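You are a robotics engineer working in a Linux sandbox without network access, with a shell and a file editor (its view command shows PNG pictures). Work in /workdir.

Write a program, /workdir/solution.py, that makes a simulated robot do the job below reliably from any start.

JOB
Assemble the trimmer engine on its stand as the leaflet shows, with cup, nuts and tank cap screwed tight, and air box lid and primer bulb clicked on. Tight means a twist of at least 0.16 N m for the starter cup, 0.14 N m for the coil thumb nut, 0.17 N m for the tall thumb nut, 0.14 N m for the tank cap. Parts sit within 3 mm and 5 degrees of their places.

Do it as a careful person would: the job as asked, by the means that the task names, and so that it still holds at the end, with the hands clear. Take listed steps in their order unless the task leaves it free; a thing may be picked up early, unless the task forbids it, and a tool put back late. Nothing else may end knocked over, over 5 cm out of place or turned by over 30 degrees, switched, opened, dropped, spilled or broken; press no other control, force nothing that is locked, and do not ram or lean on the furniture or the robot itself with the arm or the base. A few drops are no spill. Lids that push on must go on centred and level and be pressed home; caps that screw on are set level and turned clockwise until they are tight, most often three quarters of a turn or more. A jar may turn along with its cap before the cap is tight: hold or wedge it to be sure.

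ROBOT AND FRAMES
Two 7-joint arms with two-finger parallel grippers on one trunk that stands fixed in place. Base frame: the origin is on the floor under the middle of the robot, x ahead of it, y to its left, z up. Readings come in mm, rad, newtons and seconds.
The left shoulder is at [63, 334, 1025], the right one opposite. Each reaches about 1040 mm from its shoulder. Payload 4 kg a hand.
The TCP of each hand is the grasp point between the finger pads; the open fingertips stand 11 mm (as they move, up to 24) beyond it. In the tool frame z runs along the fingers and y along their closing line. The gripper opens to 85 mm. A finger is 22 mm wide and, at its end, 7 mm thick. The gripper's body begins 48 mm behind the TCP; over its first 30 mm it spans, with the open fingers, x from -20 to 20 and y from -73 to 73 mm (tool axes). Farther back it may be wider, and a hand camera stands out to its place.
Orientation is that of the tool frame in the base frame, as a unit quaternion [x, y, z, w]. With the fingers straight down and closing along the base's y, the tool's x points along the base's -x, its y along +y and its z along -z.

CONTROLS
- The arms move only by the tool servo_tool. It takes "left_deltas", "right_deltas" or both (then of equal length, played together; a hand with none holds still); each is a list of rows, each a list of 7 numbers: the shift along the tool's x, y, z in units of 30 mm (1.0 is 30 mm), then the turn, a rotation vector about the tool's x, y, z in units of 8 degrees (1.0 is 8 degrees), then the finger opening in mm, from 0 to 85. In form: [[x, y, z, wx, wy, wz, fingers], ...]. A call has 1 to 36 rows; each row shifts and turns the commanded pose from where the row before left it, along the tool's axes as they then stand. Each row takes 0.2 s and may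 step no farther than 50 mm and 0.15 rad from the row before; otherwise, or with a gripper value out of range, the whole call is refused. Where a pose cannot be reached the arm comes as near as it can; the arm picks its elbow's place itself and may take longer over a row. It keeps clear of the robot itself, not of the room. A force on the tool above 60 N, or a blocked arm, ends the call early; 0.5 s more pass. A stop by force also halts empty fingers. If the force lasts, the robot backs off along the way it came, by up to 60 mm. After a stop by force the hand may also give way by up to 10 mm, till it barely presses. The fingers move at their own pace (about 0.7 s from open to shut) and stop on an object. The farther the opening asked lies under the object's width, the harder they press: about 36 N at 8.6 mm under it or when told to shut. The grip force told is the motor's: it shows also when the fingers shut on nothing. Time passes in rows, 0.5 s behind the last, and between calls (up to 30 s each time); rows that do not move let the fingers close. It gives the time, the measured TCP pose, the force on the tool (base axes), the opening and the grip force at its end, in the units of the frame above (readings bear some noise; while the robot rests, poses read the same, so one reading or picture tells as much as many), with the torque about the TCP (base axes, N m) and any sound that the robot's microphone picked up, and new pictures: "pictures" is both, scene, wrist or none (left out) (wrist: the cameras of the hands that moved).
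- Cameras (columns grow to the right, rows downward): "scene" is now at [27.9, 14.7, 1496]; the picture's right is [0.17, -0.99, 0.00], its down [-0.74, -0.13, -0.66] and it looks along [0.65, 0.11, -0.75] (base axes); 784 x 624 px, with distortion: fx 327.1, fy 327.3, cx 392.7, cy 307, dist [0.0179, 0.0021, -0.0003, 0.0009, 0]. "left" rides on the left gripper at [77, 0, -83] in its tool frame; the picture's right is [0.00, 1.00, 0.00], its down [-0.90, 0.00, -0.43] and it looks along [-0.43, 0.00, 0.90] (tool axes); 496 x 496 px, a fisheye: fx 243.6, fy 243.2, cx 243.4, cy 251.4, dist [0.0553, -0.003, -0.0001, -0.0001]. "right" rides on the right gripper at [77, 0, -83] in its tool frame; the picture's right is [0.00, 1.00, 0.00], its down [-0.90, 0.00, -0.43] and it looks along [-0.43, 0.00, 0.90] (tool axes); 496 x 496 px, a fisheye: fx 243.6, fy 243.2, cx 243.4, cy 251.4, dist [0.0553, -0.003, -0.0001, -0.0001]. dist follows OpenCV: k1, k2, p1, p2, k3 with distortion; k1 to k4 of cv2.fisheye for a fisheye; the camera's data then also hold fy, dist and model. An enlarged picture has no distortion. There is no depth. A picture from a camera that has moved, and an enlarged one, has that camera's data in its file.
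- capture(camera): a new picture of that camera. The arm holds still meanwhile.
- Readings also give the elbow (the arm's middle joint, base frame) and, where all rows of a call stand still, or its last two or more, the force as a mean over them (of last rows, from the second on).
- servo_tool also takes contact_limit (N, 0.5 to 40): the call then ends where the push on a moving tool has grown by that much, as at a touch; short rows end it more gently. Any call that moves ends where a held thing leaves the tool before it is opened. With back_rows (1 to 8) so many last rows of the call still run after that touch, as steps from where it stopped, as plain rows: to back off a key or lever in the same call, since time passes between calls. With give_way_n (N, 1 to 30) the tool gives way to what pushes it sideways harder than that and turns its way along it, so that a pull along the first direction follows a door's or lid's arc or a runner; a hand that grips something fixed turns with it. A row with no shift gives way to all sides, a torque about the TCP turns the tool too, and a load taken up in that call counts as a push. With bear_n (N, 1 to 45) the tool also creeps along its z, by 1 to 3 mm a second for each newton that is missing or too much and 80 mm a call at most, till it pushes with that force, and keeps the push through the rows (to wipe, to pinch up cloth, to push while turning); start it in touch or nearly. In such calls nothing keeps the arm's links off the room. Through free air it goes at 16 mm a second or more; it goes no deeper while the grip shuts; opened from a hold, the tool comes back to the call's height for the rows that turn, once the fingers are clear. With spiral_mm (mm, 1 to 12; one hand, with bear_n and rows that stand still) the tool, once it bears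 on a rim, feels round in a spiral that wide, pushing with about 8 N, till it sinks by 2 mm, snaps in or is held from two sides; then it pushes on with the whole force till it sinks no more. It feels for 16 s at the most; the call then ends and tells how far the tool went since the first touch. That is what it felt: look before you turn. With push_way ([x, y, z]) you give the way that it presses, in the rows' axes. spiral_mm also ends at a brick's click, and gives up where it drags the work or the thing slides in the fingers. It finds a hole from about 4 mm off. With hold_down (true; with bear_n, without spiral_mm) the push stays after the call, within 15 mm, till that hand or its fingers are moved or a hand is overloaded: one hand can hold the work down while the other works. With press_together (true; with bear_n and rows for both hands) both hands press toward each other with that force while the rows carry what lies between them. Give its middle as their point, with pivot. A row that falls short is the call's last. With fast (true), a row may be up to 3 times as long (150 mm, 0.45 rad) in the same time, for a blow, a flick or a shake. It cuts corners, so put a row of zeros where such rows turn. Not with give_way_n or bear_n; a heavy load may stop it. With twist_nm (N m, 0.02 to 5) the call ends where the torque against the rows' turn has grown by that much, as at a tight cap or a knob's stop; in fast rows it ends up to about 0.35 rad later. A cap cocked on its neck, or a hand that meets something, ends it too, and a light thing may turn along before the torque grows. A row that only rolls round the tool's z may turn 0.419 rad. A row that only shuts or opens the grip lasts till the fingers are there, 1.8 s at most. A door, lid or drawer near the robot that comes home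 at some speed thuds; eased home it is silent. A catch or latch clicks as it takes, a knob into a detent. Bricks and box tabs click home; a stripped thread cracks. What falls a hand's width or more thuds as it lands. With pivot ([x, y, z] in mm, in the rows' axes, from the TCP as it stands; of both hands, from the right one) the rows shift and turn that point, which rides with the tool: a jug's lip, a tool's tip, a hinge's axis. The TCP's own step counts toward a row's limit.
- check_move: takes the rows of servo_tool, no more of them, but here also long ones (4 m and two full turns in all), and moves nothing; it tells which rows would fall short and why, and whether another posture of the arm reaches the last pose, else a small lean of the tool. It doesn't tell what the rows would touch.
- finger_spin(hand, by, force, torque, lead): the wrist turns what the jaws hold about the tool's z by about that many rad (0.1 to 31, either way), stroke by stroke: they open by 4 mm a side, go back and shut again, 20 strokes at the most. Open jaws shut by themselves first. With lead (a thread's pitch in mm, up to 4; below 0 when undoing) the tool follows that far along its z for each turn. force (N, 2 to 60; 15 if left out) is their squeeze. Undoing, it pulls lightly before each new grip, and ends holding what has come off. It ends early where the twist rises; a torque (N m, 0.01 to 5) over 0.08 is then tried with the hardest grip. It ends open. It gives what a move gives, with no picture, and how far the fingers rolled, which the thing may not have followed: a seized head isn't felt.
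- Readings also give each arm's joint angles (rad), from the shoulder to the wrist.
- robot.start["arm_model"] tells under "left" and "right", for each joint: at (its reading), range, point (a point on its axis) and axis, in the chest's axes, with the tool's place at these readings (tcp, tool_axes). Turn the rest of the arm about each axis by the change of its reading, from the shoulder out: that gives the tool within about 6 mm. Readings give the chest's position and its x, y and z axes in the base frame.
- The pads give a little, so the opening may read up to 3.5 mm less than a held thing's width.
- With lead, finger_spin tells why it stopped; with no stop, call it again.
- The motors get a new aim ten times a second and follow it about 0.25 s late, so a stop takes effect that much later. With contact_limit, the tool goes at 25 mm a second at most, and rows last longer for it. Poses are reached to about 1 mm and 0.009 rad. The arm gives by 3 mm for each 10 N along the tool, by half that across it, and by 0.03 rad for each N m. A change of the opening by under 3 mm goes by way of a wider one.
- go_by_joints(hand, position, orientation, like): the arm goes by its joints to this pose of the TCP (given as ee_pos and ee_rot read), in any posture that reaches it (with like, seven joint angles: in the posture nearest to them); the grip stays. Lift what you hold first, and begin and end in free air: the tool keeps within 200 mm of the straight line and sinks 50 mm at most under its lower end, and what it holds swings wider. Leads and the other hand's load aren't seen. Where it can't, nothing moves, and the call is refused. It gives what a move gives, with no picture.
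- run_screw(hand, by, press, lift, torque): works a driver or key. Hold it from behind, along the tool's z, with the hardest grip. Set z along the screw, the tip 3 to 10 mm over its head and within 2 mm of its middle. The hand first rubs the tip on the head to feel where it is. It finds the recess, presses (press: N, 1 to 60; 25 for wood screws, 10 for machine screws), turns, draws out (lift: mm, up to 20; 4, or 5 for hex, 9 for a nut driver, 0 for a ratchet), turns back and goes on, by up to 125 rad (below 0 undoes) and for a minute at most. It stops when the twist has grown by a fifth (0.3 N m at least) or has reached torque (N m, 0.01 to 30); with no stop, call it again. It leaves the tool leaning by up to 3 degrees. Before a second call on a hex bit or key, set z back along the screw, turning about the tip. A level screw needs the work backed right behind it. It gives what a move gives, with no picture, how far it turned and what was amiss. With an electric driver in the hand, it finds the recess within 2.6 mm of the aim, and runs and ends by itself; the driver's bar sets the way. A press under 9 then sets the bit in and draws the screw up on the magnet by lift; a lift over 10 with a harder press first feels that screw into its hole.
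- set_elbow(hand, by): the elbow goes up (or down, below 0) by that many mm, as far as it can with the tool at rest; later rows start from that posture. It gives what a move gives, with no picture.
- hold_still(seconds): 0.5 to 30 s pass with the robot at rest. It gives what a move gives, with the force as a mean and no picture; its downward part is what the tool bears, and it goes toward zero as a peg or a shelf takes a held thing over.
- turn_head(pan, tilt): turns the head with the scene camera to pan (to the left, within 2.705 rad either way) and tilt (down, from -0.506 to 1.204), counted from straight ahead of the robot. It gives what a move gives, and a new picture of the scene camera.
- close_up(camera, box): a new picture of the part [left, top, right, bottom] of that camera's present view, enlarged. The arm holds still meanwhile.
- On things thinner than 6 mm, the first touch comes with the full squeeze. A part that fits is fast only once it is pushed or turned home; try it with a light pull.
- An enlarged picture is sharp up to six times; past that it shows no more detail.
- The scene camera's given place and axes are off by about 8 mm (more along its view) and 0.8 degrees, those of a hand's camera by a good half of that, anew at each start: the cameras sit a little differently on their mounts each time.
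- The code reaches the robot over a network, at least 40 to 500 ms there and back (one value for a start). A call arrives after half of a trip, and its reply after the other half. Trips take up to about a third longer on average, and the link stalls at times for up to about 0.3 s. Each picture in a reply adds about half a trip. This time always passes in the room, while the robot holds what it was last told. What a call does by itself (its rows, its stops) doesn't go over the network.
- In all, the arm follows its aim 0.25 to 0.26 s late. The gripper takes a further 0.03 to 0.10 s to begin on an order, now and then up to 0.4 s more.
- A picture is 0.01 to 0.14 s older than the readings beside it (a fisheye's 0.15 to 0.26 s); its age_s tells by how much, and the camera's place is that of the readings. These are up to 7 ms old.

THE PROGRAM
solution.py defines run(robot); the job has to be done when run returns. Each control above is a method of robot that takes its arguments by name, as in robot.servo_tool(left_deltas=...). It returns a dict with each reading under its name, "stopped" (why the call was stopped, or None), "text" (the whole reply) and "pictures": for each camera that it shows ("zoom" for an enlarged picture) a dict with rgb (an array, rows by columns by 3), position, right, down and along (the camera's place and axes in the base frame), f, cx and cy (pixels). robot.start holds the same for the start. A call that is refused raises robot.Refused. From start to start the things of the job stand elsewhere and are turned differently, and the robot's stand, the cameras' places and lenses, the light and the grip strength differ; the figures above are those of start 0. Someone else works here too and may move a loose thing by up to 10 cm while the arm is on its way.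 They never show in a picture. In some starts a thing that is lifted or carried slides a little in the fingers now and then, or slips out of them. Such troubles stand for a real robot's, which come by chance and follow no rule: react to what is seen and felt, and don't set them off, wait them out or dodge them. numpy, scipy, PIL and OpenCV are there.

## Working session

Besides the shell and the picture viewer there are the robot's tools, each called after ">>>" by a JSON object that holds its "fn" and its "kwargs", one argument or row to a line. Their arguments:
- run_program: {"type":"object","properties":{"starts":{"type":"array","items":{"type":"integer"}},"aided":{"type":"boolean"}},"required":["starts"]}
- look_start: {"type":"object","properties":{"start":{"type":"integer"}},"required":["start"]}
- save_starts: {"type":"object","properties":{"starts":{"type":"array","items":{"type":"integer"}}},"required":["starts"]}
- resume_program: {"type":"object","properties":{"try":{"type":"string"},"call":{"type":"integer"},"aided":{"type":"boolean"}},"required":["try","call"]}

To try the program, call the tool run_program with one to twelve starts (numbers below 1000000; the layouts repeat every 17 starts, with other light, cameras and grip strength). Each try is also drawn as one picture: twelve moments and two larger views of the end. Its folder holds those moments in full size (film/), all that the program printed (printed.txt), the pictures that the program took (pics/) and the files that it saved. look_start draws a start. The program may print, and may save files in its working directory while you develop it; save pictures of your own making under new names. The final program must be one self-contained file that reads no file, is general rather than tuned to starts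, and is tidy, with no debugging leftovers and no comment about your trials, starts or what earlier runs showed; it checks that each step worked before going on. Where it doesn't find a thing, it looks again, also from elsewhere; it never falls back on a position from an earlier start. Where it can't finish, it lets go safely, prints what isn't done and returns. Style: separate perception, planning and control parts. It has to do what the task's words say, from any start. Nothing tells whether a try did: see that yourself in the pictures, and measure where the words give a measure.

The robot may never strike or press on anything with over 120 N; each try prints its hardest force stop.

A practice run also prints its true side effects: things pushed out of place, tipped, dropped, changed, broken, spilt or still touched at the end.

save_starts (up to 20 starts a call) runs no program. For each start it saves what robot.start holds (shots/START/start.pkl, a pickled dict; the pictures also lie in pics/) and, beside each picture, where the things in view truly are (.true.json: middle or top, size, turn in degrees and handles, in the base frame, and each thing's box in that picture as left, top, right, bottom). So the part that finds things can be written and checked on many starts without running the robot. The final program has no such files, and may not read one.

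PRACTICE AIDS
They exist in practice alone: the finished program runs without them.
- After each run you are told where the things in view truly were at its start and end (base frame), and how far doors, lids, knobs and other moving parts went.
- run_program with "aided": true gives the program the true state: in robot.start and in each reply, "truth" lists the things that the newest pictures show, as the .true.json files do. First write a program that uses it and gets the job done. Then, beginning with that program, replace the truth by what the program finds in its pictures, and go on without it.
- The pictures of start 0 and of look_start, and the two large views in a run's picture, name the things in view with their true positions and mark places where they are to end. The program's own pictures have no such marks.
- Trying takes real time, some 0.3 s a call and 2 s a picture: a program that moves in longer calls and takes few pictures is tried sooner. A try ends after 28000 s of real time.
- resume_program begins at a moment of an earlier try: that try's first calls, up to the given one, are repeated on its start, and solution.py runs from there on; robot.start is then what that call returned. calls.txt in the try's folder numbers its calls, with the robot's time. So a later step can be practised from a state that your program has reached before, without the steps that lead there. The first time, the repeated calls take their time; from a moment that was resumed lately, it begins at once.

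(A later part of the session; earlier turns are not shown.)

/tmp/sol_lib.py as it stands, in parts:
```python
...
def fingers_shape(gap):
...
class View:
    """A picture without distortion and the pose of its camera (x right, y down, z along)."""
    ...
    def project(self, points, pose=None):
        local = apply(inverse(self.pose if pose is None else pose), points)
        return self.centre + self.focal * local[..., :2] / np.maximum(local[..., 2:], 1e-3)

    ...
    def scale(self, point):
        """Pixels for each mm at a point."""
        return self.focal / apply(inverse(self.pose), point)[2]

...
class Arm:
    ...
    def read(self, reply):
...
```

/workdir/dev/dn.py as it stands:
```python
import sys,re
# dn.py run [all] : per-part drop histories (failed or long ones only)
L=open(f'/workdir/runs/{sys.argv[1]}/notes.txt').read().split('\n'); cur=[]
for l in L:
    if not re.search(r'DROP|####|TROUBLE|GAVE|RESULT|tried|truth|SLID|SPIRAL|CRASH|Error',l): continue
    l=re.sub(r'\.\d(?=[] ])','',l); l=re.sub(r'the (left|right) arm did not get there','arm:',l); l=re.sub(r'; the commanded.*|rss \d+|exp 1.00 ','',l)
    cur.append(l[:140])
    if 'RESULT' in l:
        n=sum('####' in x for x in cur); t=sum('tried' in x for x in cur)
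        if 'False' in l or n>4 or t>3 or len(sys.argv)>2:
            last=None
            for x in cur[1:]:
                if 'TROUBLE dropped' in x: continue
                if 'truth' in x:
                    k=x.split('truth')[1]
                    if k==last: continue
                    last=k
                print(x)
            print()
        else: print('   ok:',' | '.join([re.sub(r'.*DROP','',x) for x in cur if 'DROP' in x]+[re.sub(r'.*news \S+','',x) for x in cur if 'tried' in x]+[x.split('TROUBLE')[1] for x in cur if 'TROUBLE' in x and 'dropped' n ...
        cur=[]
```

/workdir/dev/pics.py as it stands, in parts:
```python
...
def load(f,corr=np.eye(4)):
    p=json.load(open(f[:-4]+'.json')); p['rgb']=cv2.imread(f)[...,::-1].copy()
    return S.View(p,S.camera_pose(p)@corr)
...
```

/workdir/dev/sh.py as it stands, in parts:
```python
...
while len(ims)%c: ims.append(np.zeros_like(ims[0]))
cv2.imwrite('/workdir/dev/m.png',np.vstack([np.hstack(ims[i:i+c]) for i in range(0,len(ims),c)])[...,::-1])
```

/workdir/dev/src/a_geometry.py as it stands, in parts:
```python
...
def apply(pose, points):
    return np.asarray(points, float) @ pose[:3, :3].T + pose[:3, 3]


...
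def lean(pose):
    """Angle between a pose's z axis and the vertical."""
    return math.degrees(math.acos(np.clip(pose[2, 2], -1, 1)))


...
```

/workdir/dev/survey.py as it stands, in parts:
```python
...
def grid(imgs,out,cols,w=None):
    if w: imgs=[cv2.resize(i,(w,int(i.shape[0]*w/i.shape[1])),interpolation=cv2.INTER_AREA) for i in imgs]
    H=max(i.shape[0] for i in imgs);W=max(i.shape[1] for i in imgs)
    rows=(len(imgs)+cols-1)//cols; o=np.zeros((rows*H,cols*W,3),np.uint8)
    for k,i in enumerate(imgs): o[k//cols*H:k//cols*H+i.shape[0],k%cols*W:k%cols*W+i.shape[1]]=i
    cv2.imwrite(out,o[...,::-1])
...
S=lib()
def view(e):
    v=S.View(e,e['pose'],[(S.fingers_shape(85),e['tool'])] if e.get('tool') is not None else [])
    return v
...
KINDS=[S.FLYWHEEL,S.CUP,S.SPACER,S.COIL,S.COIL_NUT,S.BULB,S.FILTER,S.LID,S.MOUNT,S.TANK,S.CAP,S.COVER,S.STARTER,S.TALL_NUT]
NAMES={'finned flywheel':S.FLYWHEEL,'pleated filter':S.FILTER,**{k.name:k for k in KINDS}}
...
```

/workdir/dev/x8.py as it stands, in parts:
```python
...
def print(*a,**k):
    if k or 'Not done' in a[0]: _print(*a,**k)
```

```bash
cd /workdir; for s in 35 36 37; do echo "=== $s"; python3 dev/dn.py 030_start$s | cut -c1-160; done
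```

```text
=== 35
59: DROP flywheel 9/18 [596 175 807]
71:    truth [([585, 186, 767], 18)]
71: tried [561 197 767] 0.50 news 0.91 [583 187 752] 180
77: tried [576 148 750] 0.53 news 0.93 [581 189 750] 174
77: #### 0 flywheel Dragging left tilt 8 8 grip 0 to [539 199 764] 174 from [582 188 764] 174
92:    truth [([583, 178, 766], 17)]
92: tried [568 168 750] 0.55 news 0.91 [581 180 748] 176
92: #### 0 flywheel Dragging right tilt 8 8 grip 0 to [571 137 763] 176 from [582 180 763] 176
108:    truth [([581, 165, 764], 14)]
108: tried [563 164 750] 0.60 news 0.88 [579 167 745] 177
108: #### 0 flywheel Dragging right tilt 8 8 grip 0 to [558 129 759] 177 from [580 168 759] 177
124:    truth [([582, 165, 764], 13)]
124: tried [564 164 750] 0.60 news 0.88 [580 167 744] 179
124: #### 0 flywheel Dragging right tilt 8 8 grip 0 to [559 129 759] 179 from [581 168 759] 179
140:    truth [([582, 166, 764], 13)]
140: tried [564 164 750] 0.61 news 0.88 [580 168 744] 179
140: #### 0 flywheel Dragging right tilt 8 8 grip 0 to [558 129 759] 179 from [581 168 759] 179
156: tried [563 165 750] 0.62 news 0.88 [580 168 744] 179
156: #### 0 flywheel Dragging right tilt 8 8 grip 0 to [558 129 759] 179 from [581 168 759] 179
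172: tried [564 165 750] 0.57 news 0.88 [580 168 746] 176
172: #### 0 flywheel Dragging right tilt 8 8 grip 0 to [559 130 761] 176 from [581 169 761] 176
188: tried [567 152 750] 0.60 news 0.79 [580 168 745] 176
188: #### 0 flywheel Dragging right tilt 8 8 grip 0 to [559 129 760] 176 from [581 168 760] 176
204: tried [567 152 750] 0.87 news 0.79 [582 166 763] 13
204: #### 0 flywheel Placing left tilt 11 8 grip 34 to [695 100 802] 0 from [581 170 749] 13
221: RESULT 0 flywheel True 452 s 

   ok:  starter cup 8/13 [629 136 827] |  [591 136 747] 180 |  [537 21 747] 0
303: DROP coil spacer 12/13 [757 126 844]
315:    truth [([600, 222, 745], 0), ([740, 135, 805], 180)]
315: tried [757 126 804] 0.31 news 0.34 [753 142 801] 84
321: tried [745 137 803] 0.98 news 0.61 [739 135 804] 0
321: #### 2 coil spacer Dragging left tilt 8 8 grip 0 to [740 181 799] 0 from [740 136 799] 0
336:    truth [([600, 222, 745], 0), ([739, 135, 805], 180)]
336: tried [757 126 804] 0.34 exp 0.99 news 0.03 [739 121 804] 84
342: tried [746 137 803] 0.98 news 0.56 [738 134 804] 0
342: #### 2 coil spacer Dragging left tilt 8 8 grip 0 to [739 180 799] 0 from [739 135 799] 0
357:    truth [([600, 222, 745], 0), ([742, 201, 754], 90)]
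357: tried [748 202 750] 0.98 news 1.00 [742 201 753] 90
357: GAVE UP coil spacer no hand can get at it
361: RESULT 2 coil spacer False 182 s 

370: RESULT 3 coil spacer False 13 s 

384: DROP primer bulb 16/17 [691 -16 804]
396:    truth []
396: tried [691 -16 795] 0.65 exp 0.81 news 0.00 [689 -20 756] 86
402: tried [736 -108 747] 0.98 news 1.00 [731 -106 748] 97
402: #### 7 primer bulb Carrying right tilt 9 9 grip 20.10 to [753 -256 751] 97 from [739 -113 750] 97
424: tried [754 -249 747] 0.64 news 0.95 [750 -247 749] 19
424: #### 7 primer bulb Placing right tilt 10 12 grip 21 to [691 -16 785] 0 from [752 -250 740] 19
439: SPIRAL at [0.24 -1 6 -1 -0.02 -0.50] F [-0.03 0.68 7] M [0.06 -0.07 0.02] 22.30 
440: SPIRAL at [-0.84 3 5 -1 0.16 -1] F [0.17 -0.10 8] M [-0.02 -0.06 -0.04] 22.30 
445: SPIRAL at [8 -2 4 -0.86 0.33 0.30] F [0.93 -0.12 7] M [-0.05 -0.03 0.04] 22.30 
446: SPIRAL at [7 -0.33 4 -1 -0.53 -0.92] F [-0.71 -1 8] M [-0.04 0.04 -0.01] 20.30 stopped in row 2 (right hand): it sank and bears again, 
452: SPIRAL at [-6 2 3 -1 -0.25 0.84] F [0.57 -0.58 7] M [0.12 -0.02 -0.03] 19.60 
453: SPIRAL at [-14 9 3 -0.73 -0.20 0.57] F [-1 1 7] M [0.09 0.00 -0.01] 19.60 
458: TROUBLE it does not go onto its pin
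468: tried [753 -252 746] 0.66 news 0.96 [749 -249 749] 0
468: #### 7 primer bulb Placing right tilt 8 8 grip 21 to [691 -16 785] 0 from [749 -250 740] 0
481: SPIRAL at [-8 -9 2 -0.72 1 0.07] F [-0.34 -0.25 7] M [-0.04 -0.04 0.04] 24.00 stopped in row 2 (right hand): it sank and bears again, o
494: tried [691 -16 795] 0.60 exp 0.86 news 0.00 [689 -21 760] 90
501: tried [725 9 755] 0.77 news 0.83 [715 9 757] 0
501: GAVE UP primer bulb no hand can get at it
505: RESULT 7 primer bulb False 341 s 

   ok:  air filter 3/10 [676 -96 755] |  [661 -103 748] 0
   ok:  air box lid 5/17 [654 -163 749] |  [652 -155 749] 0
604: DROP tank mount 9/16 [706 291 789]
616:    truth [([511, 449, 749], 0), ([695, 337, 748], 111)]
616: tried [694 339 747] 0.82 news 1.00 [695 336 747] 111
616: GAVE UP tank mount no hand can get at it
620: RESULT 10 tank mount False 51 s 

   ok:  tank mount 16/18 [661 221 787] |  [656 217 751] 92 |  [577 204 749] 0
682: DROP fan cover 14/17 [699 117 878]
694:    truth [([737, 129, 847], 18)]
694: tried [716 100 831] 0.37 exp 0.82 news 0.82 [748 126 770] 176
700: tried [757 155 814] 0.34 exp 0.91 news 0.81 [742 140 774] 172
706: tried [652 136 774] 0.29 exp 0.80 news 0.59 [672 83 767] 172
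749: tried [731 200 771] 0.23 exp 0.98 news 0.77 [722 179 778] 172
755: tried [691 160 866] 0.69 news 0.95 [733 128 835] 162
755: #### 14 fan cover Dragging left tilt 8 8 grip 0 to [723 175 872] 162 from [723 130 872] 162
770:    truth [([736, 129, 846], 18)]
770: tried [748 129 824] 0.68 news 0.95 [733 128 835] 162
770: #### 14 fan cover Dragging left tilt 8 8 grip 0 to [723 175 871] 162 from [723 130 871] 162
785:    truth [([736, 129, 847], 18)]
785: tried [750 129 824] 0.69 news 0.95 [733 128 836] 162
785: #### 14 fan cover Dragging left tilt 8 8 grip 0 to [723 175 872] 162 from [723 130 872] 162
800: tried [750 129 824] 0.68 news 0.95 [733 128 835] 162
800: #### 14 fan cover Dragging left tilt 8 8 grip 0 to [722 175 872] 162 from [722 130 872] 162
809: GAVE UP fan cover too long
813: RESULT 14 fan cover False 486 s 

=== 36
   ok:  flywheel 6/16 [625 229 826] |  [596 251 758] 6
   ok:  starter cup 8/14 [642 141 827] |  [639 165 755] 0
143: DROP coil spacer 12/14 [757 126 843]
155:    truth [([563, 169, 745], 0), ([747, 116, 805], 0)]
155: tried [757 126 804] 1.00 news 0.03 [746 115 803] 0
155: GAVE UP coil spacer no hand can get at it
159: RESULT 2 coil spacer False 64 s 

   ok:  coil spacer 9/16 [635 90 851] |  [519 101 744] 0
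215: DROP primer bulb 11/15 [681 -56 800]
227:    truth []
227: tried [691 -16 795] 0.73 exp 0.76 news 0.00 [688 -10 755] 90
233: tried [717 -78 747] 0.98 news 0.93 [716 -76 748] 96
233: #### 7 primer bulb Carrying right tilt 21 21 grip 21 to [613 -173 751] 96 from [710 -84 750] 96
255: tried [614 -162 747] 0.96 news 0.97 [613 -161 748] 96
255: #### 7 primer bulb Carrying right tilt 30 55 grip 21 to [613 406 741] 10 from [610 -172 750] 96
278: tried [612 407 747] 0.99 news 0.89 [613 407 749] 0
278: #### 7 primer bulb Placing left tilt 12 12 grip 21 to [691 -16 785] 0 from [614 408 739] 0
293: #### 7 primer bulb Pressing right tilt 8 8 grip 21 to [691 -16 785] 0 from [691 -16 785] 0
293: RESULT 7 primer bulb True 175 s 

   ok:  air filter 6/10 [757 -69 801] |  [759 -15 792] 176 |  [758 -85 748] 0 |  [705 -132 748] 0
   ok:  air box lid 10/16 [717 -121 781] |  [706 -145 749] 0
421: DROP tank mount 19/21 [769 222 787]
433:    truth [([707, 274, 752], 87), ([545, 511, 749], 0)]
433: tried [769 222 769] 0.61 exp 0.78 news 0.00 [766 226 750] 100
439: tried [712 277 746] 0.89 exp 0.97 news 0.99 [706 274 750] 90
439: GAVE UP tank mount no hand can get at it
443: RESULT 10 tank mount False 76 s 

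   ok:  tank mount 8/18 [626 309 749] |  [617 328 749] 0
498: DROP fan cover 6/16 [700 190 878]
510:    truth [([313, 924, 31], 180)]
510: tried [691 284 764] 0.23 news 0.17 [713 228 778] 172
516: tried [719 158 755] 0.35 exp 0.83 news 0.00 [718 97 776] 171
561: tried [747 457 764] 0.11 news 0.09 [775 513 801] 90
567: tried [727 1 801] 0.33 news 0.14 [700 86 778] 172
637: GAVE UP fan cover it is not to be seen
641: RESULT 14 fan cover False 401 s 

=== 37
54: TROUBLE it is not where it was
64:    truth [([569, 392, 754], 0)]
64: tried [548 407 751] 0.79 news 0.70 [567 392 753] 0
64: #### 0 flywheel Placing left tilt 8 8 grip 34 to [695 100 802] 0 from [568 392 739] 0
73: DROP flywheel 15/20 [672 109 878]
85:    truth [([503, 169, 754], 180)]
85: tried [695 100 817] 0.29 news 0.00 [710 62 844] 90
91: tried [482 117 751] 0.10 news 0.43 [442 93 753] 180
97: tried [481 211 750] 0.74 news 0.33 [503 169 753] 180
97: #### 0 flywheel Dragging right tilt 8 8 grip 0 to [471 138 768] 180 from [503 170 768] 180
113:    truth [([446, 224, 14], 0)]
113: tried [503 170 747] 0.05 news 0.00 [529 193 753] 180
157: tried [699 209 770] 0.19 exp 0.92 news 0.16 [728 188 762] 162
163: tried [672 62 810] 0.42 exp 0.84 news 0.16 [671 101 760] 180
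169: tried [727 44 757] 0.26 exp 0.72 news 0.08 [732 12 758] 166
175: tried [658 122 811] 0.54 exp 0.78 news 0.18 [675 96 765] 168
181: tried [583 276 751] 0.25 news 0.62 [610 240 783] 90
193: tried [625 255 791] 0.12 news 0.09 [651 228 753] 180
199: tried [659 98 761] 0.50 exp 0.67 news 0.18 [692 120 756] 170
205: tried [632 121 783] 0.32 exp 0.68 news 0.14 [668 127 750] 7
212: tried [888 -103 783] 0.41 exp 0.89 news 0.04 [913 -65 752] 174
212: GAVE UP flywheel too long
216: RESULT 0 flywheel False 447 s 

   ok:  coil spacer 11/15 [697 127 849] |  [754 141 793] 84 |  [680 128 804] 0
278: DROP coil spacer 4/12 [659 54 860]
290:    truth [([652, 49, 753], 0), ([757, 126, 805], 0)]
290: tried [656 49 751] 0.97 exp 0.99 news 1.00 [651 48 752] 0
290: #### 3 coil spacer Placing right tilt 20 20 grip 14 to [757 74 799] 0 from [651 49 748] 0
298: TROUBLE the fingers did not shut on it
308:    truth [([655, 53, 753], 0), ([757, 126, 805], 0)]
308: tried [659 53 750] 0.97 exp 0.94 news 1.00 [654 53 753] 0
308: GAVE UP coil spacer no hand can get at it
312: RESULT 3 coil spacer False 102 s 

   ok:  primer bulb 13/17 [684 -26 801] |  [689 -20 756] 84 |  [686 -82 749] 0
   ok:  air filter 5/11 [728 -35 821] |  [760 -16 792] 178 |  [729 -86 748] 0 |  [667 -135 749] 0
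   ok:  air box lid 9/15 [707 -72 814] |  [686 -108 750] 0
486: DROP tank mount 17/18 [769 222 787]
498:    truth [([727, 314, 753], 34), ([540, 470, 749], 0)]
498: tried [769 222 769] 0.67 exp 0.73 news 0.00 [772 225 751] 99
504: tried [724 317 747] 0.54 exp 0.86 news 0.91 [726 316 750] 94
510: tried [723 328 765] 0.47 exp 0.91 news 0.87 [726 313 747] 111
516: tried [769 222 783] 0.58 exp 0.77 news 0.00 [772 226 752] 98
561: tried [727 307 756] 0.62 exp 0.93 news 1.00 [729 317 749] 123
561: GAVE UP tank mount no hand can get at it
565: RESULT 10 tank mount False 224 s 

   ok:  tank mount 5/17 [624 353 749] |  [613 374 748] 0
   ok:  fan cover 7/18 [722 255 848] |  [727 274 779] 8 |  [720 329 772] 172
669: DROP pull starter 6/17 [774 -95 817]
681:    truth [([757, -98, 786], 48)]
681: tried [780 -106 752] 0.25 news 0.69 [757 -87 748] 174
687: tried [701 -181 751] 0.13 news 0.74 [726 -121 794] 92
693: tried [892 -189 752] 0.20 news 0.01 [925 -125 794] 93
699: tried [749 -62 747] 0.24 exp 0.72 news 0.08 [748 -6 753] 6
743: tried [764 501 752] 0.16 news 0.00 [776 540 792] 96
749: tried [718 349 751] 0.15 news 0.37 [670 290 756] 0
755: tried [627 247 759] 0.13 exp 0.90 news 0.24 [659 201 755] 0
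769: tried [932 1 794] 0.51 exp 0.64 news 0.09 [931 -39 759] 176
776: tried [840 -63 794] 0.30 news 0.13 [878 -33 791] 90
776: GAVE UP pull starter too long
780: RESULT 15 pull starter False 469 s 
```

```bash
cd /workdir; grep -c "" /dev/null; for d in runs/02[0-9]_start* runs/01[5-9]_start*; do [ -f $d/notes.txt ] || continue; n=$(grep -c "Placing" $d/notes.txt); s=$(grep -c "slipped out\|did not get there.*left the\|leaves\|slipped" $d/notes.txt); l=$(grep -c SLID $d/notes.txt); echo -n "$(basename $d):$n/$s/$l "; done; echo; grep -h "TROUBLE" runs/02[4-7]_start*/notes.txt | sed 's/^[0-9]*: //' | cut -c1-150 | sed 's/[0-9]\+/N/g' | sort | uniq -c | sort -rn | head
```

```text
0
020_start0:0/0/0 021_start0:0/0/0 022_start17:0/0/0 023_start0:0/0/0 023_start1:0/0/0 023_start17:0/0/0 023_start2:0/0/0 023_start3:0/0/0 023_start4:0/0/0 024_start0:0/0/1 024_start1:0/0/0 024_start17:0/0/1 024_start2:0/0/1 024_start3:0/0/1 024_start5:0/0/1 025_start18:3/0/0 025_start19:2/0/0 025_start20:2/0/0 025_start21:2/0/0 025_start22:2/0/0 025_start23:2/0/0 025_start24:3/0/0 025_start25:2/0/0 025_start26:2/0/0 025_start27:2/0/0 025_start28:2/0/0 025_start29:2/0/0 027_start18:19/1/0 027_start19:19/2/2 027_start20:19/0/0 027_start21:18/0/0 027_start22:19/1/0 027_start23:18/0/0 028_start18:0/0/0 029_start18:3/1/0 029_start23:7/0/0 015_start0:0/0/0 016_start0:0/0/0 017_start0:0/0/0 018_start0:0/0/0 019_start0:0/0/0 
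     51 TROUBLE no hand can get at it
      9 TROUBLE it is not where it was
      4 TROUBLE the left arm did not get there (stopped in row N (left hand): the held thing left the tool; the commanded pose is now the measured one)
      4 TROUBLE the left arm did not get there (stopped in row N (left hand): the arm was blocked (forearm on something outside); the commanded pose is now th
      3 TROUBLE it is not to be seen
      1 TROUBLE the fingers lost it on its thread
      1 TROUBLE the fingers did not shut on it
```

```bash
cd /workdir; for d in runs/024_start* runs/027_start* runs/029_start*; do grep -B3 -A0 -H "held thing left\|SLID" $d/notes.txt | grep -v "^--" | grep "TROUBLE\|SLID\|####\|hold\|travelled" | cut -c6-210 | sed 's/notes.txt//; s/; the commanded.*//' ; done | head -70; grep -l "held thing left" runs/*/calls.log
```

```text
024_start0/-72: hold [-0.03 -0.00 0.06 0.01 0.02 0.01] 1.00 42.00
024_start0/-73: travelled 12 [2.0 -0.07 0.84] [0.50 1.1 0.10 0.66 0.04 1.1 -0.48]
024_start0/-74: hold [-0.02 -0.00 -2.2 0.02 -3.2 0.03] 1.00 42.00
024_start0/:74: SLID
024_start17/-230: hold [-0.61 -0.14 2.1 0.01 -1.3 0.00] 0.87 23.90
024_start17/:230: SLID
024_start2/-107: hold [0.02 -0.00 -0.02 -0.02 -0.13 -0.00] 0.93 13.60
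024_start2/-108: travelled 14 [2.2 1.2 -0.83] [0.25 1.1 -0.12 0.61 0.11 1.3 0.03]
024_start2/-109: hold [0.25 -0.11 -0.24 0.01 5.1 -0.00] 0.88 13.60
024_start2/:109: SLID
024_start3/-53: hold [0.06 -0.08 0.33 0.03 3.1 -0.00] 0.98 19.60
024_start3/-54: travelled 20 [-2.2 -1.1 -2.2] [0.58 1.0 0.36 0.89 -0.37 1.1 0.25]
024_start3/-55: hold [0.15 -0.10 0.04 0.02 6.4 -0.00] 0.90 19.60
024_start3/:55: SLID
024_start5/-109: hold [0.07 -0.01 -0.36 0.01 0.90 0.00] 0.92 13.90
024_start5/-110: travelled 14 [0.17 -0.35 1.7] [0.21 1.1 -0.27 0.64 0.25 1.3 -0.02]
024_start5/-111: hold [0.19 0.02 0.05 -0.02 5.0 0.00] 0.89 13.90
024_start5/:111: SLID
027_start18/-1363: hold [0.01 -0.01 0.04 0.05 0.08 0.04] 0.94 31.80
027_start18/:1364: travelled 18 [28.0 191.3 19.7] [-0.13 0.93 0.04 0.89 -0.08 1.2 0.32] 376 stopped in row 9 (left hand): the held thing left the tool
027_start18/:1365: TROUBLE the left arm did not get there (stopped in row 9 (left hand): the held thing left the tool
027_start19/-58: hold [0.04 -0.07 -0.26 -0.01 1.0 0.00] 0.74 34.10
027_start19/:59: travelled 16 [-51.0 93.3 25.4] [0.04 0.70 -0.36 1.3 0.29 1.0 -0.22] 326 stopped in row 11 (left hand): the held thing left the tool
027_start19/:60: TROUBLE the left arm did not get there (stopped in row 11 (left hand): the held thing left the tool
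027_start19/-187: hold [0.19 0.05 -2.6 -0.03 -3.9 -0.00] 0.88 13.10
027_start19/:187: SLID
027_start19/-1193: hold [-0.00 -0.00 0.05 -0.04 0.03 0.02] 0.88 31.60
027_start19/:1194: travelled 19 [74.5 143.9 19.3] [-0.06 0.83 0.02 1.2 -0.08 0.70 0.13] 354 stopped in row 11 (left hand): the held thing left the tool
027_start19/:1195: TROUBLE the left arm did not get there (stopped in row 11 (left hand): the held thing left the tool
027_start19/-1535: hold [0.34 -0.04 -1.3 -0.00 -1.1 0.00] 0.84 24.00
027_start19/-1536: travelled 28 [0.82 0.35 -3.2] [0.51 1.1 -0.36 0.50 0.17 1.2 0.40] -151 
027_start19/-1538: hold [0.24 -0.02 0.22 0.03 -10.3 0.00] 0.81 24.00
027_start19/:1538: SLID
027_start22/-152: hold [0.04 0.02 -0.14 0.01 -0.82 0.00] 0.93 14.10
027_start22/:153: travelled 17 [-114.1 119.0 -58.3] [0.05 0.81 -0.16 1.5 0.18 0.75 -0.15] 322 stopped in row 8 (left hand): the held thing left the tool
027_start22/:154: TROUBLE the left arm did not get there (stopped in row 8 (left hand): the held thing left the tool
029_start18/-111: hold [-0.02 0.02 0.09 0.00 0.17 -0.00] 0.90 14.10
029_start18/:112: travelled 16 [-2.1 -1.1 -1.3] [0.52 1.1 -0.12 0.61 0.19 1.1 -0.26] -145 stopped in row 19 (right hand): the held thing left the tool
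029_start18/:113: TROUBLE the right arm did not get there (stopped in row 19 (right hand): the held thing left the tool
runs/021_start0/calls.log
runs/022_start17/calls.log
runs/023_start0/calls.log
runs/023_start17/calls.log
runs/023_start4/calls.log
runs/024_start0/calls.log
runs/024_start3/calls.log
runs/027_start18/calls.log
runs/027_start19/calls.log
runs/027_start22/calls.log
runs/029_start18/calls.log
runs/030_start37/calls.log
```

```bash
cd /workdir; for d in runs/02[1-4]_start* runs/027_start* runs/029_start* runs/030_start*; do [ -f $d/calls.log ] || continue; python3 - "$d" <<'E'
import sys,re
t=open(sys.argv[1]+'/calls.log').read().split('\n#')
out=[]
for i,c in enumerate(t):
    if 'held thing left' in c:
        side='left' if 'left_deltas' in c.split('\n')[0] else 'right'
        p=lambda c:re.search(side+r'_ee_pos: (\[.*?\])',c)
        prev=[x for x in t[max(0,i-5):i] if p(x)][-1]
        out.append((c.split('\n')[0][:60], re.search(r'stopped in row \d+',c).group(0), p(prev).group(1), p(c).group(1), re.search(side+r'_finger_gap: (\S+)',prev).group(1)))
T=re.findall(r'time_s: (\S+)',t[-1]+t[-2])
print(sys.argv[1][5:],len(t),T[-1:] )
for o in out: print('    ',*o)
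E
done
```

```text
021_start0 85 ['210.1']
     85 servo_tool {'left_deltas': '17 rows'} stopped in row 8 [537.7, -75.8, 775.3] [587.3, -34.9, 916.2] 22.1
022_start17 486 ['1242.3']
     100 servo_tool {'left_deltas': '17 rows'} stopped in row 7 [512.8, 136.9, 778.7] [545.7, 135.7, 901.8] 20.2
     270 servo_tool {'left_deltas': '15 rows'} stopped in row 11 [749.3, 498.3, 816.6] [716.2, 257.4, 887.9] 31.6
     380 servo_tool {'left_deltas': '16 rows'} stopped in row 9 [746.4, 345.9, 815.2] [722.5, 246.6, 955.2] 53.3
023_start0 413 ['614.1']
     343 servo_tool {'left_deltas': '5 rows'} stopped in row 1 [597.9, 340.3, 807.9] [598.0, 340.2, 807.8] 0.1
023_start1 418 ['474.4']
023_start17 411 ['464.4']
     223 servo_tool {'left_deltas': '4 rows'} stopped in row 4 [540.1, 240.8, 764.8] [539.6, 240.7, 790.7] 35.9
023_start2 418 ['565.1']
023_start3 418 ['501.7']
023_start4 406 ['545.1']
     62 servo_tool {'left_deltas': '8 rows'} stopped in row 8 [829.7, 518.0, 850.2] [829.9, 517.7, 849.9] 56.0
     191 servo_tool {'left_deltas': '5 rows'} stopped in row 1 [578.1, 211.2, 790.2] [578.4, 211.0, 790.6] 0.1
     384 servo_tool {'left_deltas': '5 rows'} stopped in row 1 [586.4, 339.5, 808.3] [586.5, 339.4, 808.6] 0.0
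024_start0 318 ['789.9']
     305 servo_tool {'right_deltas': '3 rows', 'pivot': [-11.8779 stopped in row 2 [684.0, 153.0, 909.0] [683.7, 151.4, 908.1] 0.1
024_start1 301 ['667.8']
024_start17 276 ['579.6']
024_start2 242 ['601.5']
024_start3 314 ['697.0']
     297 servo_tool {'right_deltas': '3 rows', 'pivot': [-11.8779 stopped in row 3 [687.6, 151.1, 909.1] [687.8, 150.6, 909.2] 0.0
024_start5 224 ['562.6']
027_start18 2778 ['4255.7']
     1364 servo_tool {'left_deltas': '22 rows'} stopped in row 9 [753.4, 525.3, 828.7] [739.8, 414.1, 889.7] 31.8
027_start19 2008 ['3441.2']
     59 servo_tool {'left_deltas': '20 rows'} stopped in row 11 [567.8, 323.2, 792.4] [640.1, 194.8, 924.9] 34.1
     1194 servo_tool {'left_deltas': '23 rows'} stopped in row 11 [859.9, 514.1, 828.7] [781.9, 368.0, 890.2] 31.6
027_start20 1054 ['2014.4']
027_start21 1962 ['3904.3']
027_start22 1033 ['2321.4']
     153 servo_tool {'left_deltas': '21 rows'} stopped in row 8 [573.6, 317.7, 777.4] [642.1, 245.4, 813.7] 14.1
027_start23 947 ['1828.7']
029_start18 201 []
     112 servo_tool {'right_deltas': '20 rows'} stopped in row 19 [569.8, 243.6, 777.9] [743.3, 69.1, 871.2] 14.1
029_start23 538 ['1037.6']
030_start30 937 []
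030_start31 850 []
030_start32 986 []
030_start33 18 ['41.0']
030_start34 967 []
030_start35 818 []
030_start36 646 []
030_start37 785 []
     297 servo_tool {'right_deltas': '9 rows'} stopped in row 3 [644.8, 38.5, 778.7] [643.6, 38.4, 784.7] 0.0
```

```bash
cd /workdir; cat > dev/fits.py <<'E'
from survey import *
import os
SH={n:v for n,v in vars(S).items() if isinstance(v,S.Shape)}; SH.update({k.name:k.shape for k in KINDS})
TN={'flywheel':'finned flywheel','air filter':'pleated filter'}
def unpack(e): return S.View(e,e['pose'],[(S.fingers_shape(g),p) for g,p in e['screens']])
def case(f):
    d=pickle.load(open(f,'rb')); d['views']=[unpack(v) for v in d['views']]; d['known']=[(SH[n],p) for n,p in d['known']]
    d['kind']=NAMES[d['kind']]; d['stand']=d['known'][0][1]
    t=[x for x in d['truth'] or [] if NAMES.get(x['name']) is d['kind']]
    t=[x for x in t if all(np.linalg.norm(S.apply(p,s.middle)-x['centre'])>6 for s,p in d['known'] if s is d['kind'].shape)]
    d['true']=min(t,key=lambda x:np.linalg.norm(x['centre']-d['spot']),default=None)
    return d
if __name__=='__main__':
    fs=sorted(glob.glob('runs/030_start*/fit*.pkl')); print(len(fs))
    d=case(fs[0]); print(d['true'])
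    import collections
    c=collections.defaultdict(list)
    for f in fs:
        d=case(f); t=d['true']; k=d['kind']
        near=None if t is None else np.linalg.norm(t['centre']-d['spot'])<k.shape.size+15
        if near is not False: c[k.name].append('%s/%s:%s/%s'%(f[14:16],f[-8:-4].lstrip('0'),'?' if t is None else t.get('tilt'),'-' if d['pose'] is None else round(S.lean(d['pose']))))
    for k,v in c.items(): print(k,' '.join(v))
E
python3 dev/fits.py
```

```text
258
{'name': 'finned flywheel', 'centre': [659.0, 222.0, 774.0], 'size': [88.0, 88.0, 29.0], 'yaw': -86.0, 'tilt': 0, 'foot_top_z': [760.0, 789.0]}
flywheel 30/71:0/0 31/72:0/96 31/78:0/0 32/72:0/0 34/72:0/0 35/71:18/180 35/77:18/174 35/92:17/176 35/108:14/177 35/124:13/179 35/140:13/179 35/156:13/179 35/172:13/176 35/188:13/176 35/204:13/13 36/72:7/6 37/64:0/0 37/85:180/90 37/91:180/180 37/97:180/180 37/113:0/180 37/157:0/162 37/163:0/180 37/169:0/166 37/175:0/168 37/181:0/90 37/193:0/180 37/199:0/170 37/205:0/7 37/212:0/174
starter cup 30/113:0/0 31/119:0/0 32/114:0/180 32/120:0/0 34/115:0/180 34/121:0/0 35/246:180/180 35/273:0/0 36/113:0/0
coil spacer 30/156:180/0 30/198:49/90 30/204:49/0 30/210:49/90 30/255:49/90 30/261:49/0 30/267:49/5 30/273:49/90 30/285:49/0 30/291:49/88 31/163:90/84 31/169:90/90 31/199:90/90 31/244:90/0 31/250:90/5 31/256:90/90 31/262:90/5 31/268:90/3 31/280:90/84 31/286:90/90 31/292:90/26 31/299:90/0 31/312:90/90 31/324:90/90 31/330:90/- 31/336:90/85 32/161:0/0 32/203:90/90 32/227:180/0 34/164:90/90 34/191:180/0 34/233:0/0 34/240:0/90 34/246:0/90 34/253:0/96 34/296:0/91 34/302:0/98 34/309:0/90 34/316:0/10 34/323:0/95 35/315:180/84 35/321:180/0 35/336:180/84 35/342:180/0 35/357:90/90 36/155:0/0 36/185:0/0 37/242:0/84 37/248:0/0 37/290:0/0 37/308:0/0
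primer bulb 30/321:?/90 30/327:?/96 30/353:?/0 31/366:?/0 32/522:?/0 34/353:?/0 34/359:?/0 35/396:?/86 35/402:?/97 35/424:?/19 35/468:?/0 35/494:?/90 35/501:?/0 36/227:?/90 36/233:?/96 36/255:?/96 36/278:?/0 37/338:?/84 37/344:?/0
air filter 30/394:180/176 30/400:180/0 30/422:180/0 31/408:0/0 32/563:180/176 32/569:180/0 34/400:11/177 34/406:11/0 34/429:0/0 35/531:0/0 36/319:0/176 36/325:0/0 36/348:0/0 37/385:180/178 37/391:180/0 37/413:180/0
air box lid 30/467:0/0 31/450:0/0 32/610:0/0 34/471:156/0 34/477:156/178 34/492:159/180 34/510:160/180 34/529:160/180 34/544:161/180 34/563:161/180 34/586:180/180 35/574:0/0 36/390:0/0 37/456:0/0
tank mount 30/509:0/0 30/550:0/0 31/492:0/0 31/532:111/102 31/538:111/114 31/556:111/111 31/578:111/109 31/604:0/0 32/652:0/0 32/692:0/70 32/698:0/0 34/635:111/111 34/641:111/111 34/663:0/0 34/705:111/111 34/727:111/99 34/733:111/111 34/758:0/180 34/765:0/0 35/616:111/111 35/646:0/92 35/652:0/0 36/433:87/100 36/439:87/90 36/469:0/0 37/498:34/99 37/504:34/94 37/510:34/111 37/516:34/98 37/561:34/123 37/591:0/0
fuel tank 30/591:0/0 31/646:0/0 32/740:15/90 32/746:15/7 32/752:15/5 32/798:15/3 32/806:15/6 32/812:15/0 32/818:15/132 32/824:15/7 32/830:15/2 34/809:90/90 34/815:90/90 34/837:90/90 34/857:90/90 34/877:90/90 34/892:90/90 34/915:13/5 34/921:13/90
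tank cap 30/633:?/180 30/648:?/180 30/663:?/180 30/678:?/180 30/693:?/180 30/708:?/180 30/723:?/180 30/738:?/180 30/760:?/180 30/775:?/180 30/790:?/180 31/689:?/180 31/714:?/90 31/741:?/180 31/767:?/90 31/795:?/180 31/822:?/90
fan cover 30/836:26/172 30/842:26/172 30/848:26/172 30/892:18/169 30/898:18/171 30/904:18/162 30/919:17/163 32/866:73/172 32/872:73/73 32/887:73/72 32/893:73/172 32/899:73/172 32/905:73/172 32/920:73/72 32/926:73/172 32/932:73/90 32/938:73/8 35/694:18/176 35/700:18/172 35/706:18/172 35/749:18/172 35/755:18/162 35/770:18/162 35/785:18/162 35/800:18/162 36/510:180/172 36/516:180/171 36/561:180/90 36/567:180/172 37/633:14/8 37/639:14/172
ignition coil 32/270:0/0
coil thumb nut 32/316:17/76 32/322:17/15 32/364:75/90 32/370:75/76 32/386:75/76 32/402:75/76 32/418:75/76 32/434:75/76 32/450:75/76 32/466:75/76 32/482:75/76
pull starter 37/681:48/174 37/687:48/92 37/693:48/93 37/699:48/6 37/743:48/96 37/749:48/0 37/755:48/0 37/769:48/176 37/776:48/90
```

```bash
cd /workdir; cat > dev/showfit.py <<'E'
from fits import *
import sys
ims=[]
for a in sys.argv[2:]:
    s,n=a.split('/'); d=case(glob.glob(f'runs/0*_start{s}/fit{int(n):04d}.pkl')[-1])
    for v in d['views'][:int(sys.argv[1])]:
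        c=v.project(d['spot'] if d['pose'] is None else S.apply(d['pose'],d['kind'].shape.middle)); r=int(1.25*d['kind'].shape.size*v.scale(d['spot']))+10
        im=cv2.getRectSubPix(v.rgb,(2*r,2*r),tuple(map(float,c))); im=cv2.resize(im,(300,300),interpolation=cv2.INTER_CUBIC)
        cv2.putText(im,a,(3,14),0,0.5,(255,0,0),1); ims.append(im)
grid(ims,'dev/m.png',min(6,len(ims)))
E
python3 dev/showfit.py 2 30/633 30/760 31/689 31/714 31/741 31/795 30/400 30/422 31/408 34/586 37/97 35/246
```

```text
(no output)
```

View /workdir/dev/m.png

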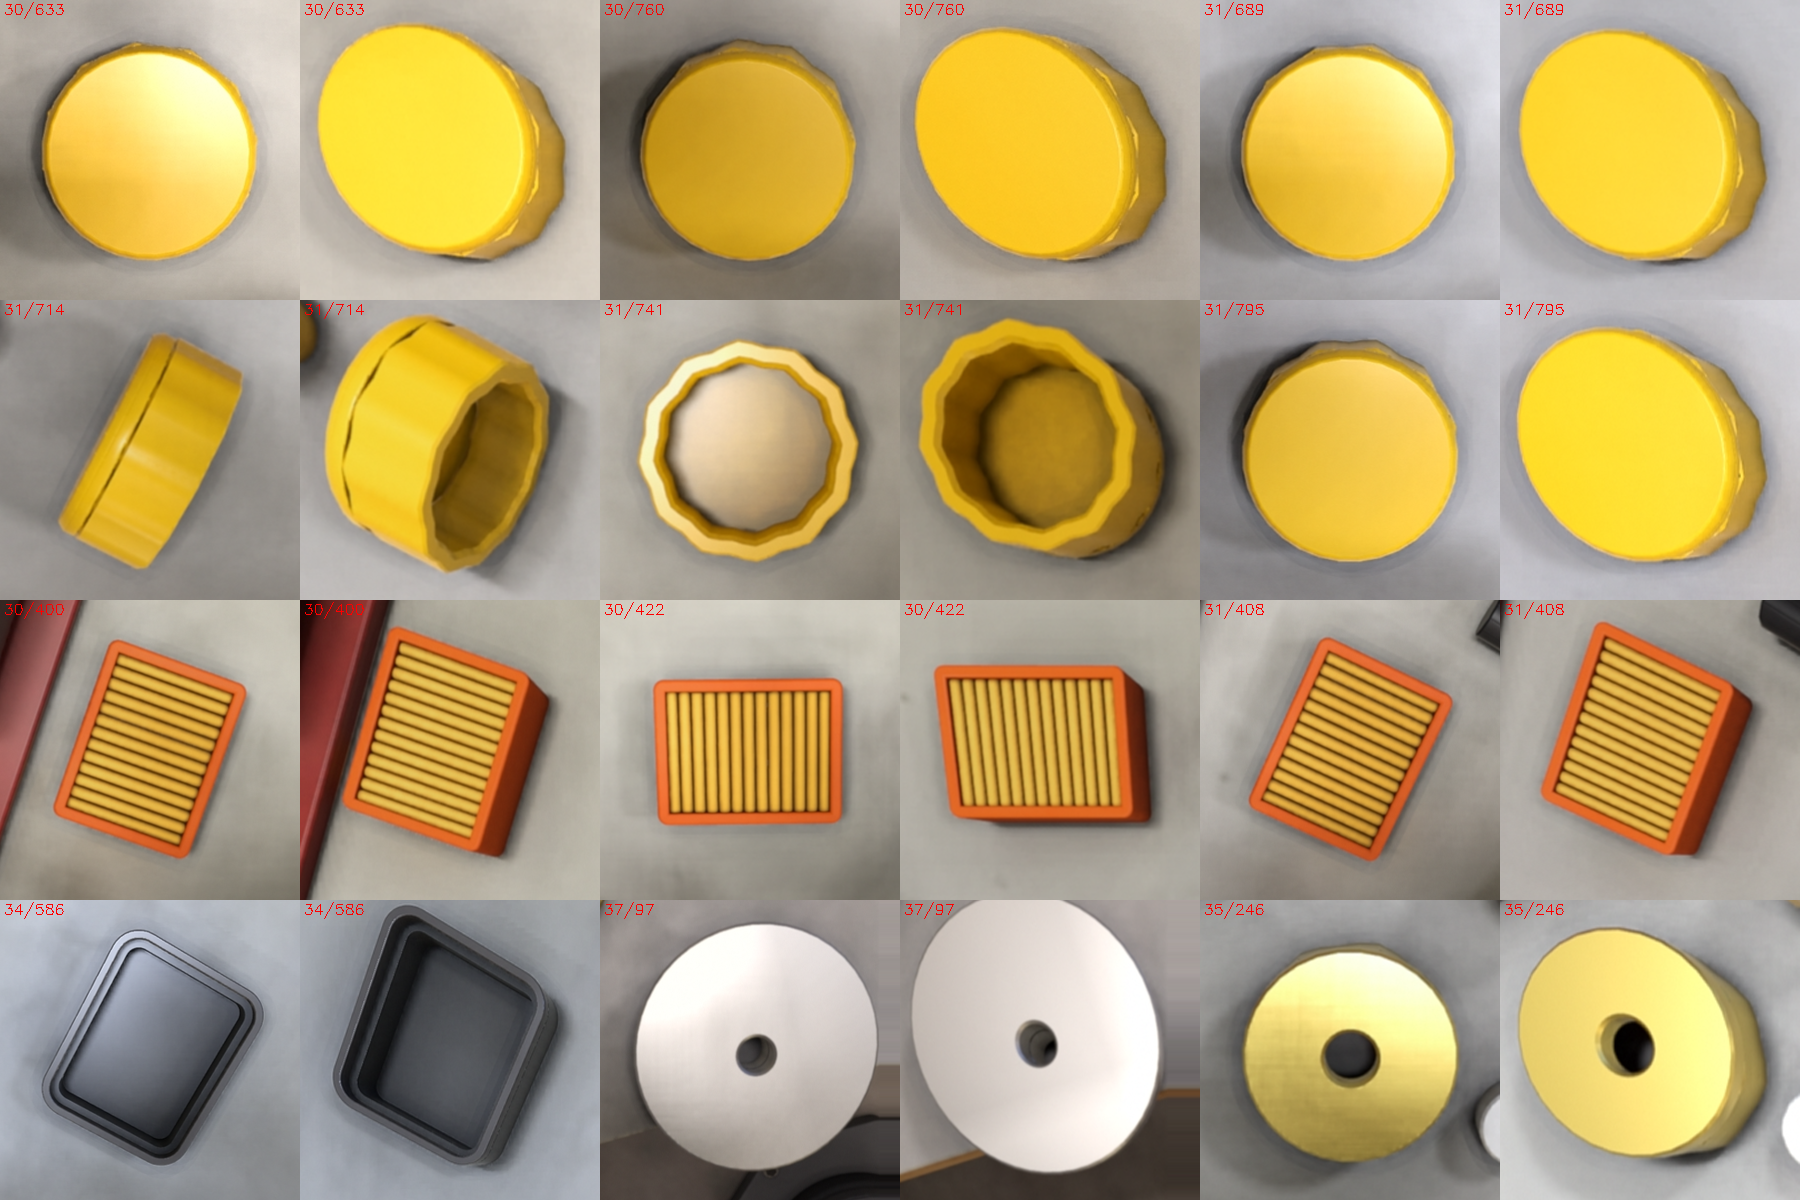

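```bash
cd /workdir; cat > dev/t.py <<'E'
from fits import *
d=case('runs/030_start35/fit0071.pkl'); st=d['stand']
fs=sorted(glob.glob('runs/030_start35/v0[0-4]*.pkl'))[:8]; ims=[]
for f in [fs[i] for i in (1,3,4,5,7,6)]:
    e=pickle.load(open(f,'rb')); v=view(e); im=np.clip((v.rgb/255.)**0.6*255,0,255).astype(np.uint8); ims.append(im)
    print(f,v.rgb.shape,v.eye)
grid(ims,'dev/m.png',3,660)
E
python3 dev/t.py
```

```text
runs/030_start35/v016.pkl (496, 496, 3) [ 690.6  206.2 1027.8]
runs/030_start35/v025.pkl (496, 496, 3) [ 635.    40.8 1026.4]
runs/030_start35/v030.pkl (496, 496, 3) [ 705.1   91.1 1067. ]
runs/030_start35/v034.pkl (496, 496, 3) [ 619.4  142.6 1027.9]
runs/030_start35/v044.pkl (496, 496, 3) [ 715.9   -1.3 1028.3]
runs/030_start35/v038.pkl (496, 496, 3) [ 685.6   83.4 1008.2]
```

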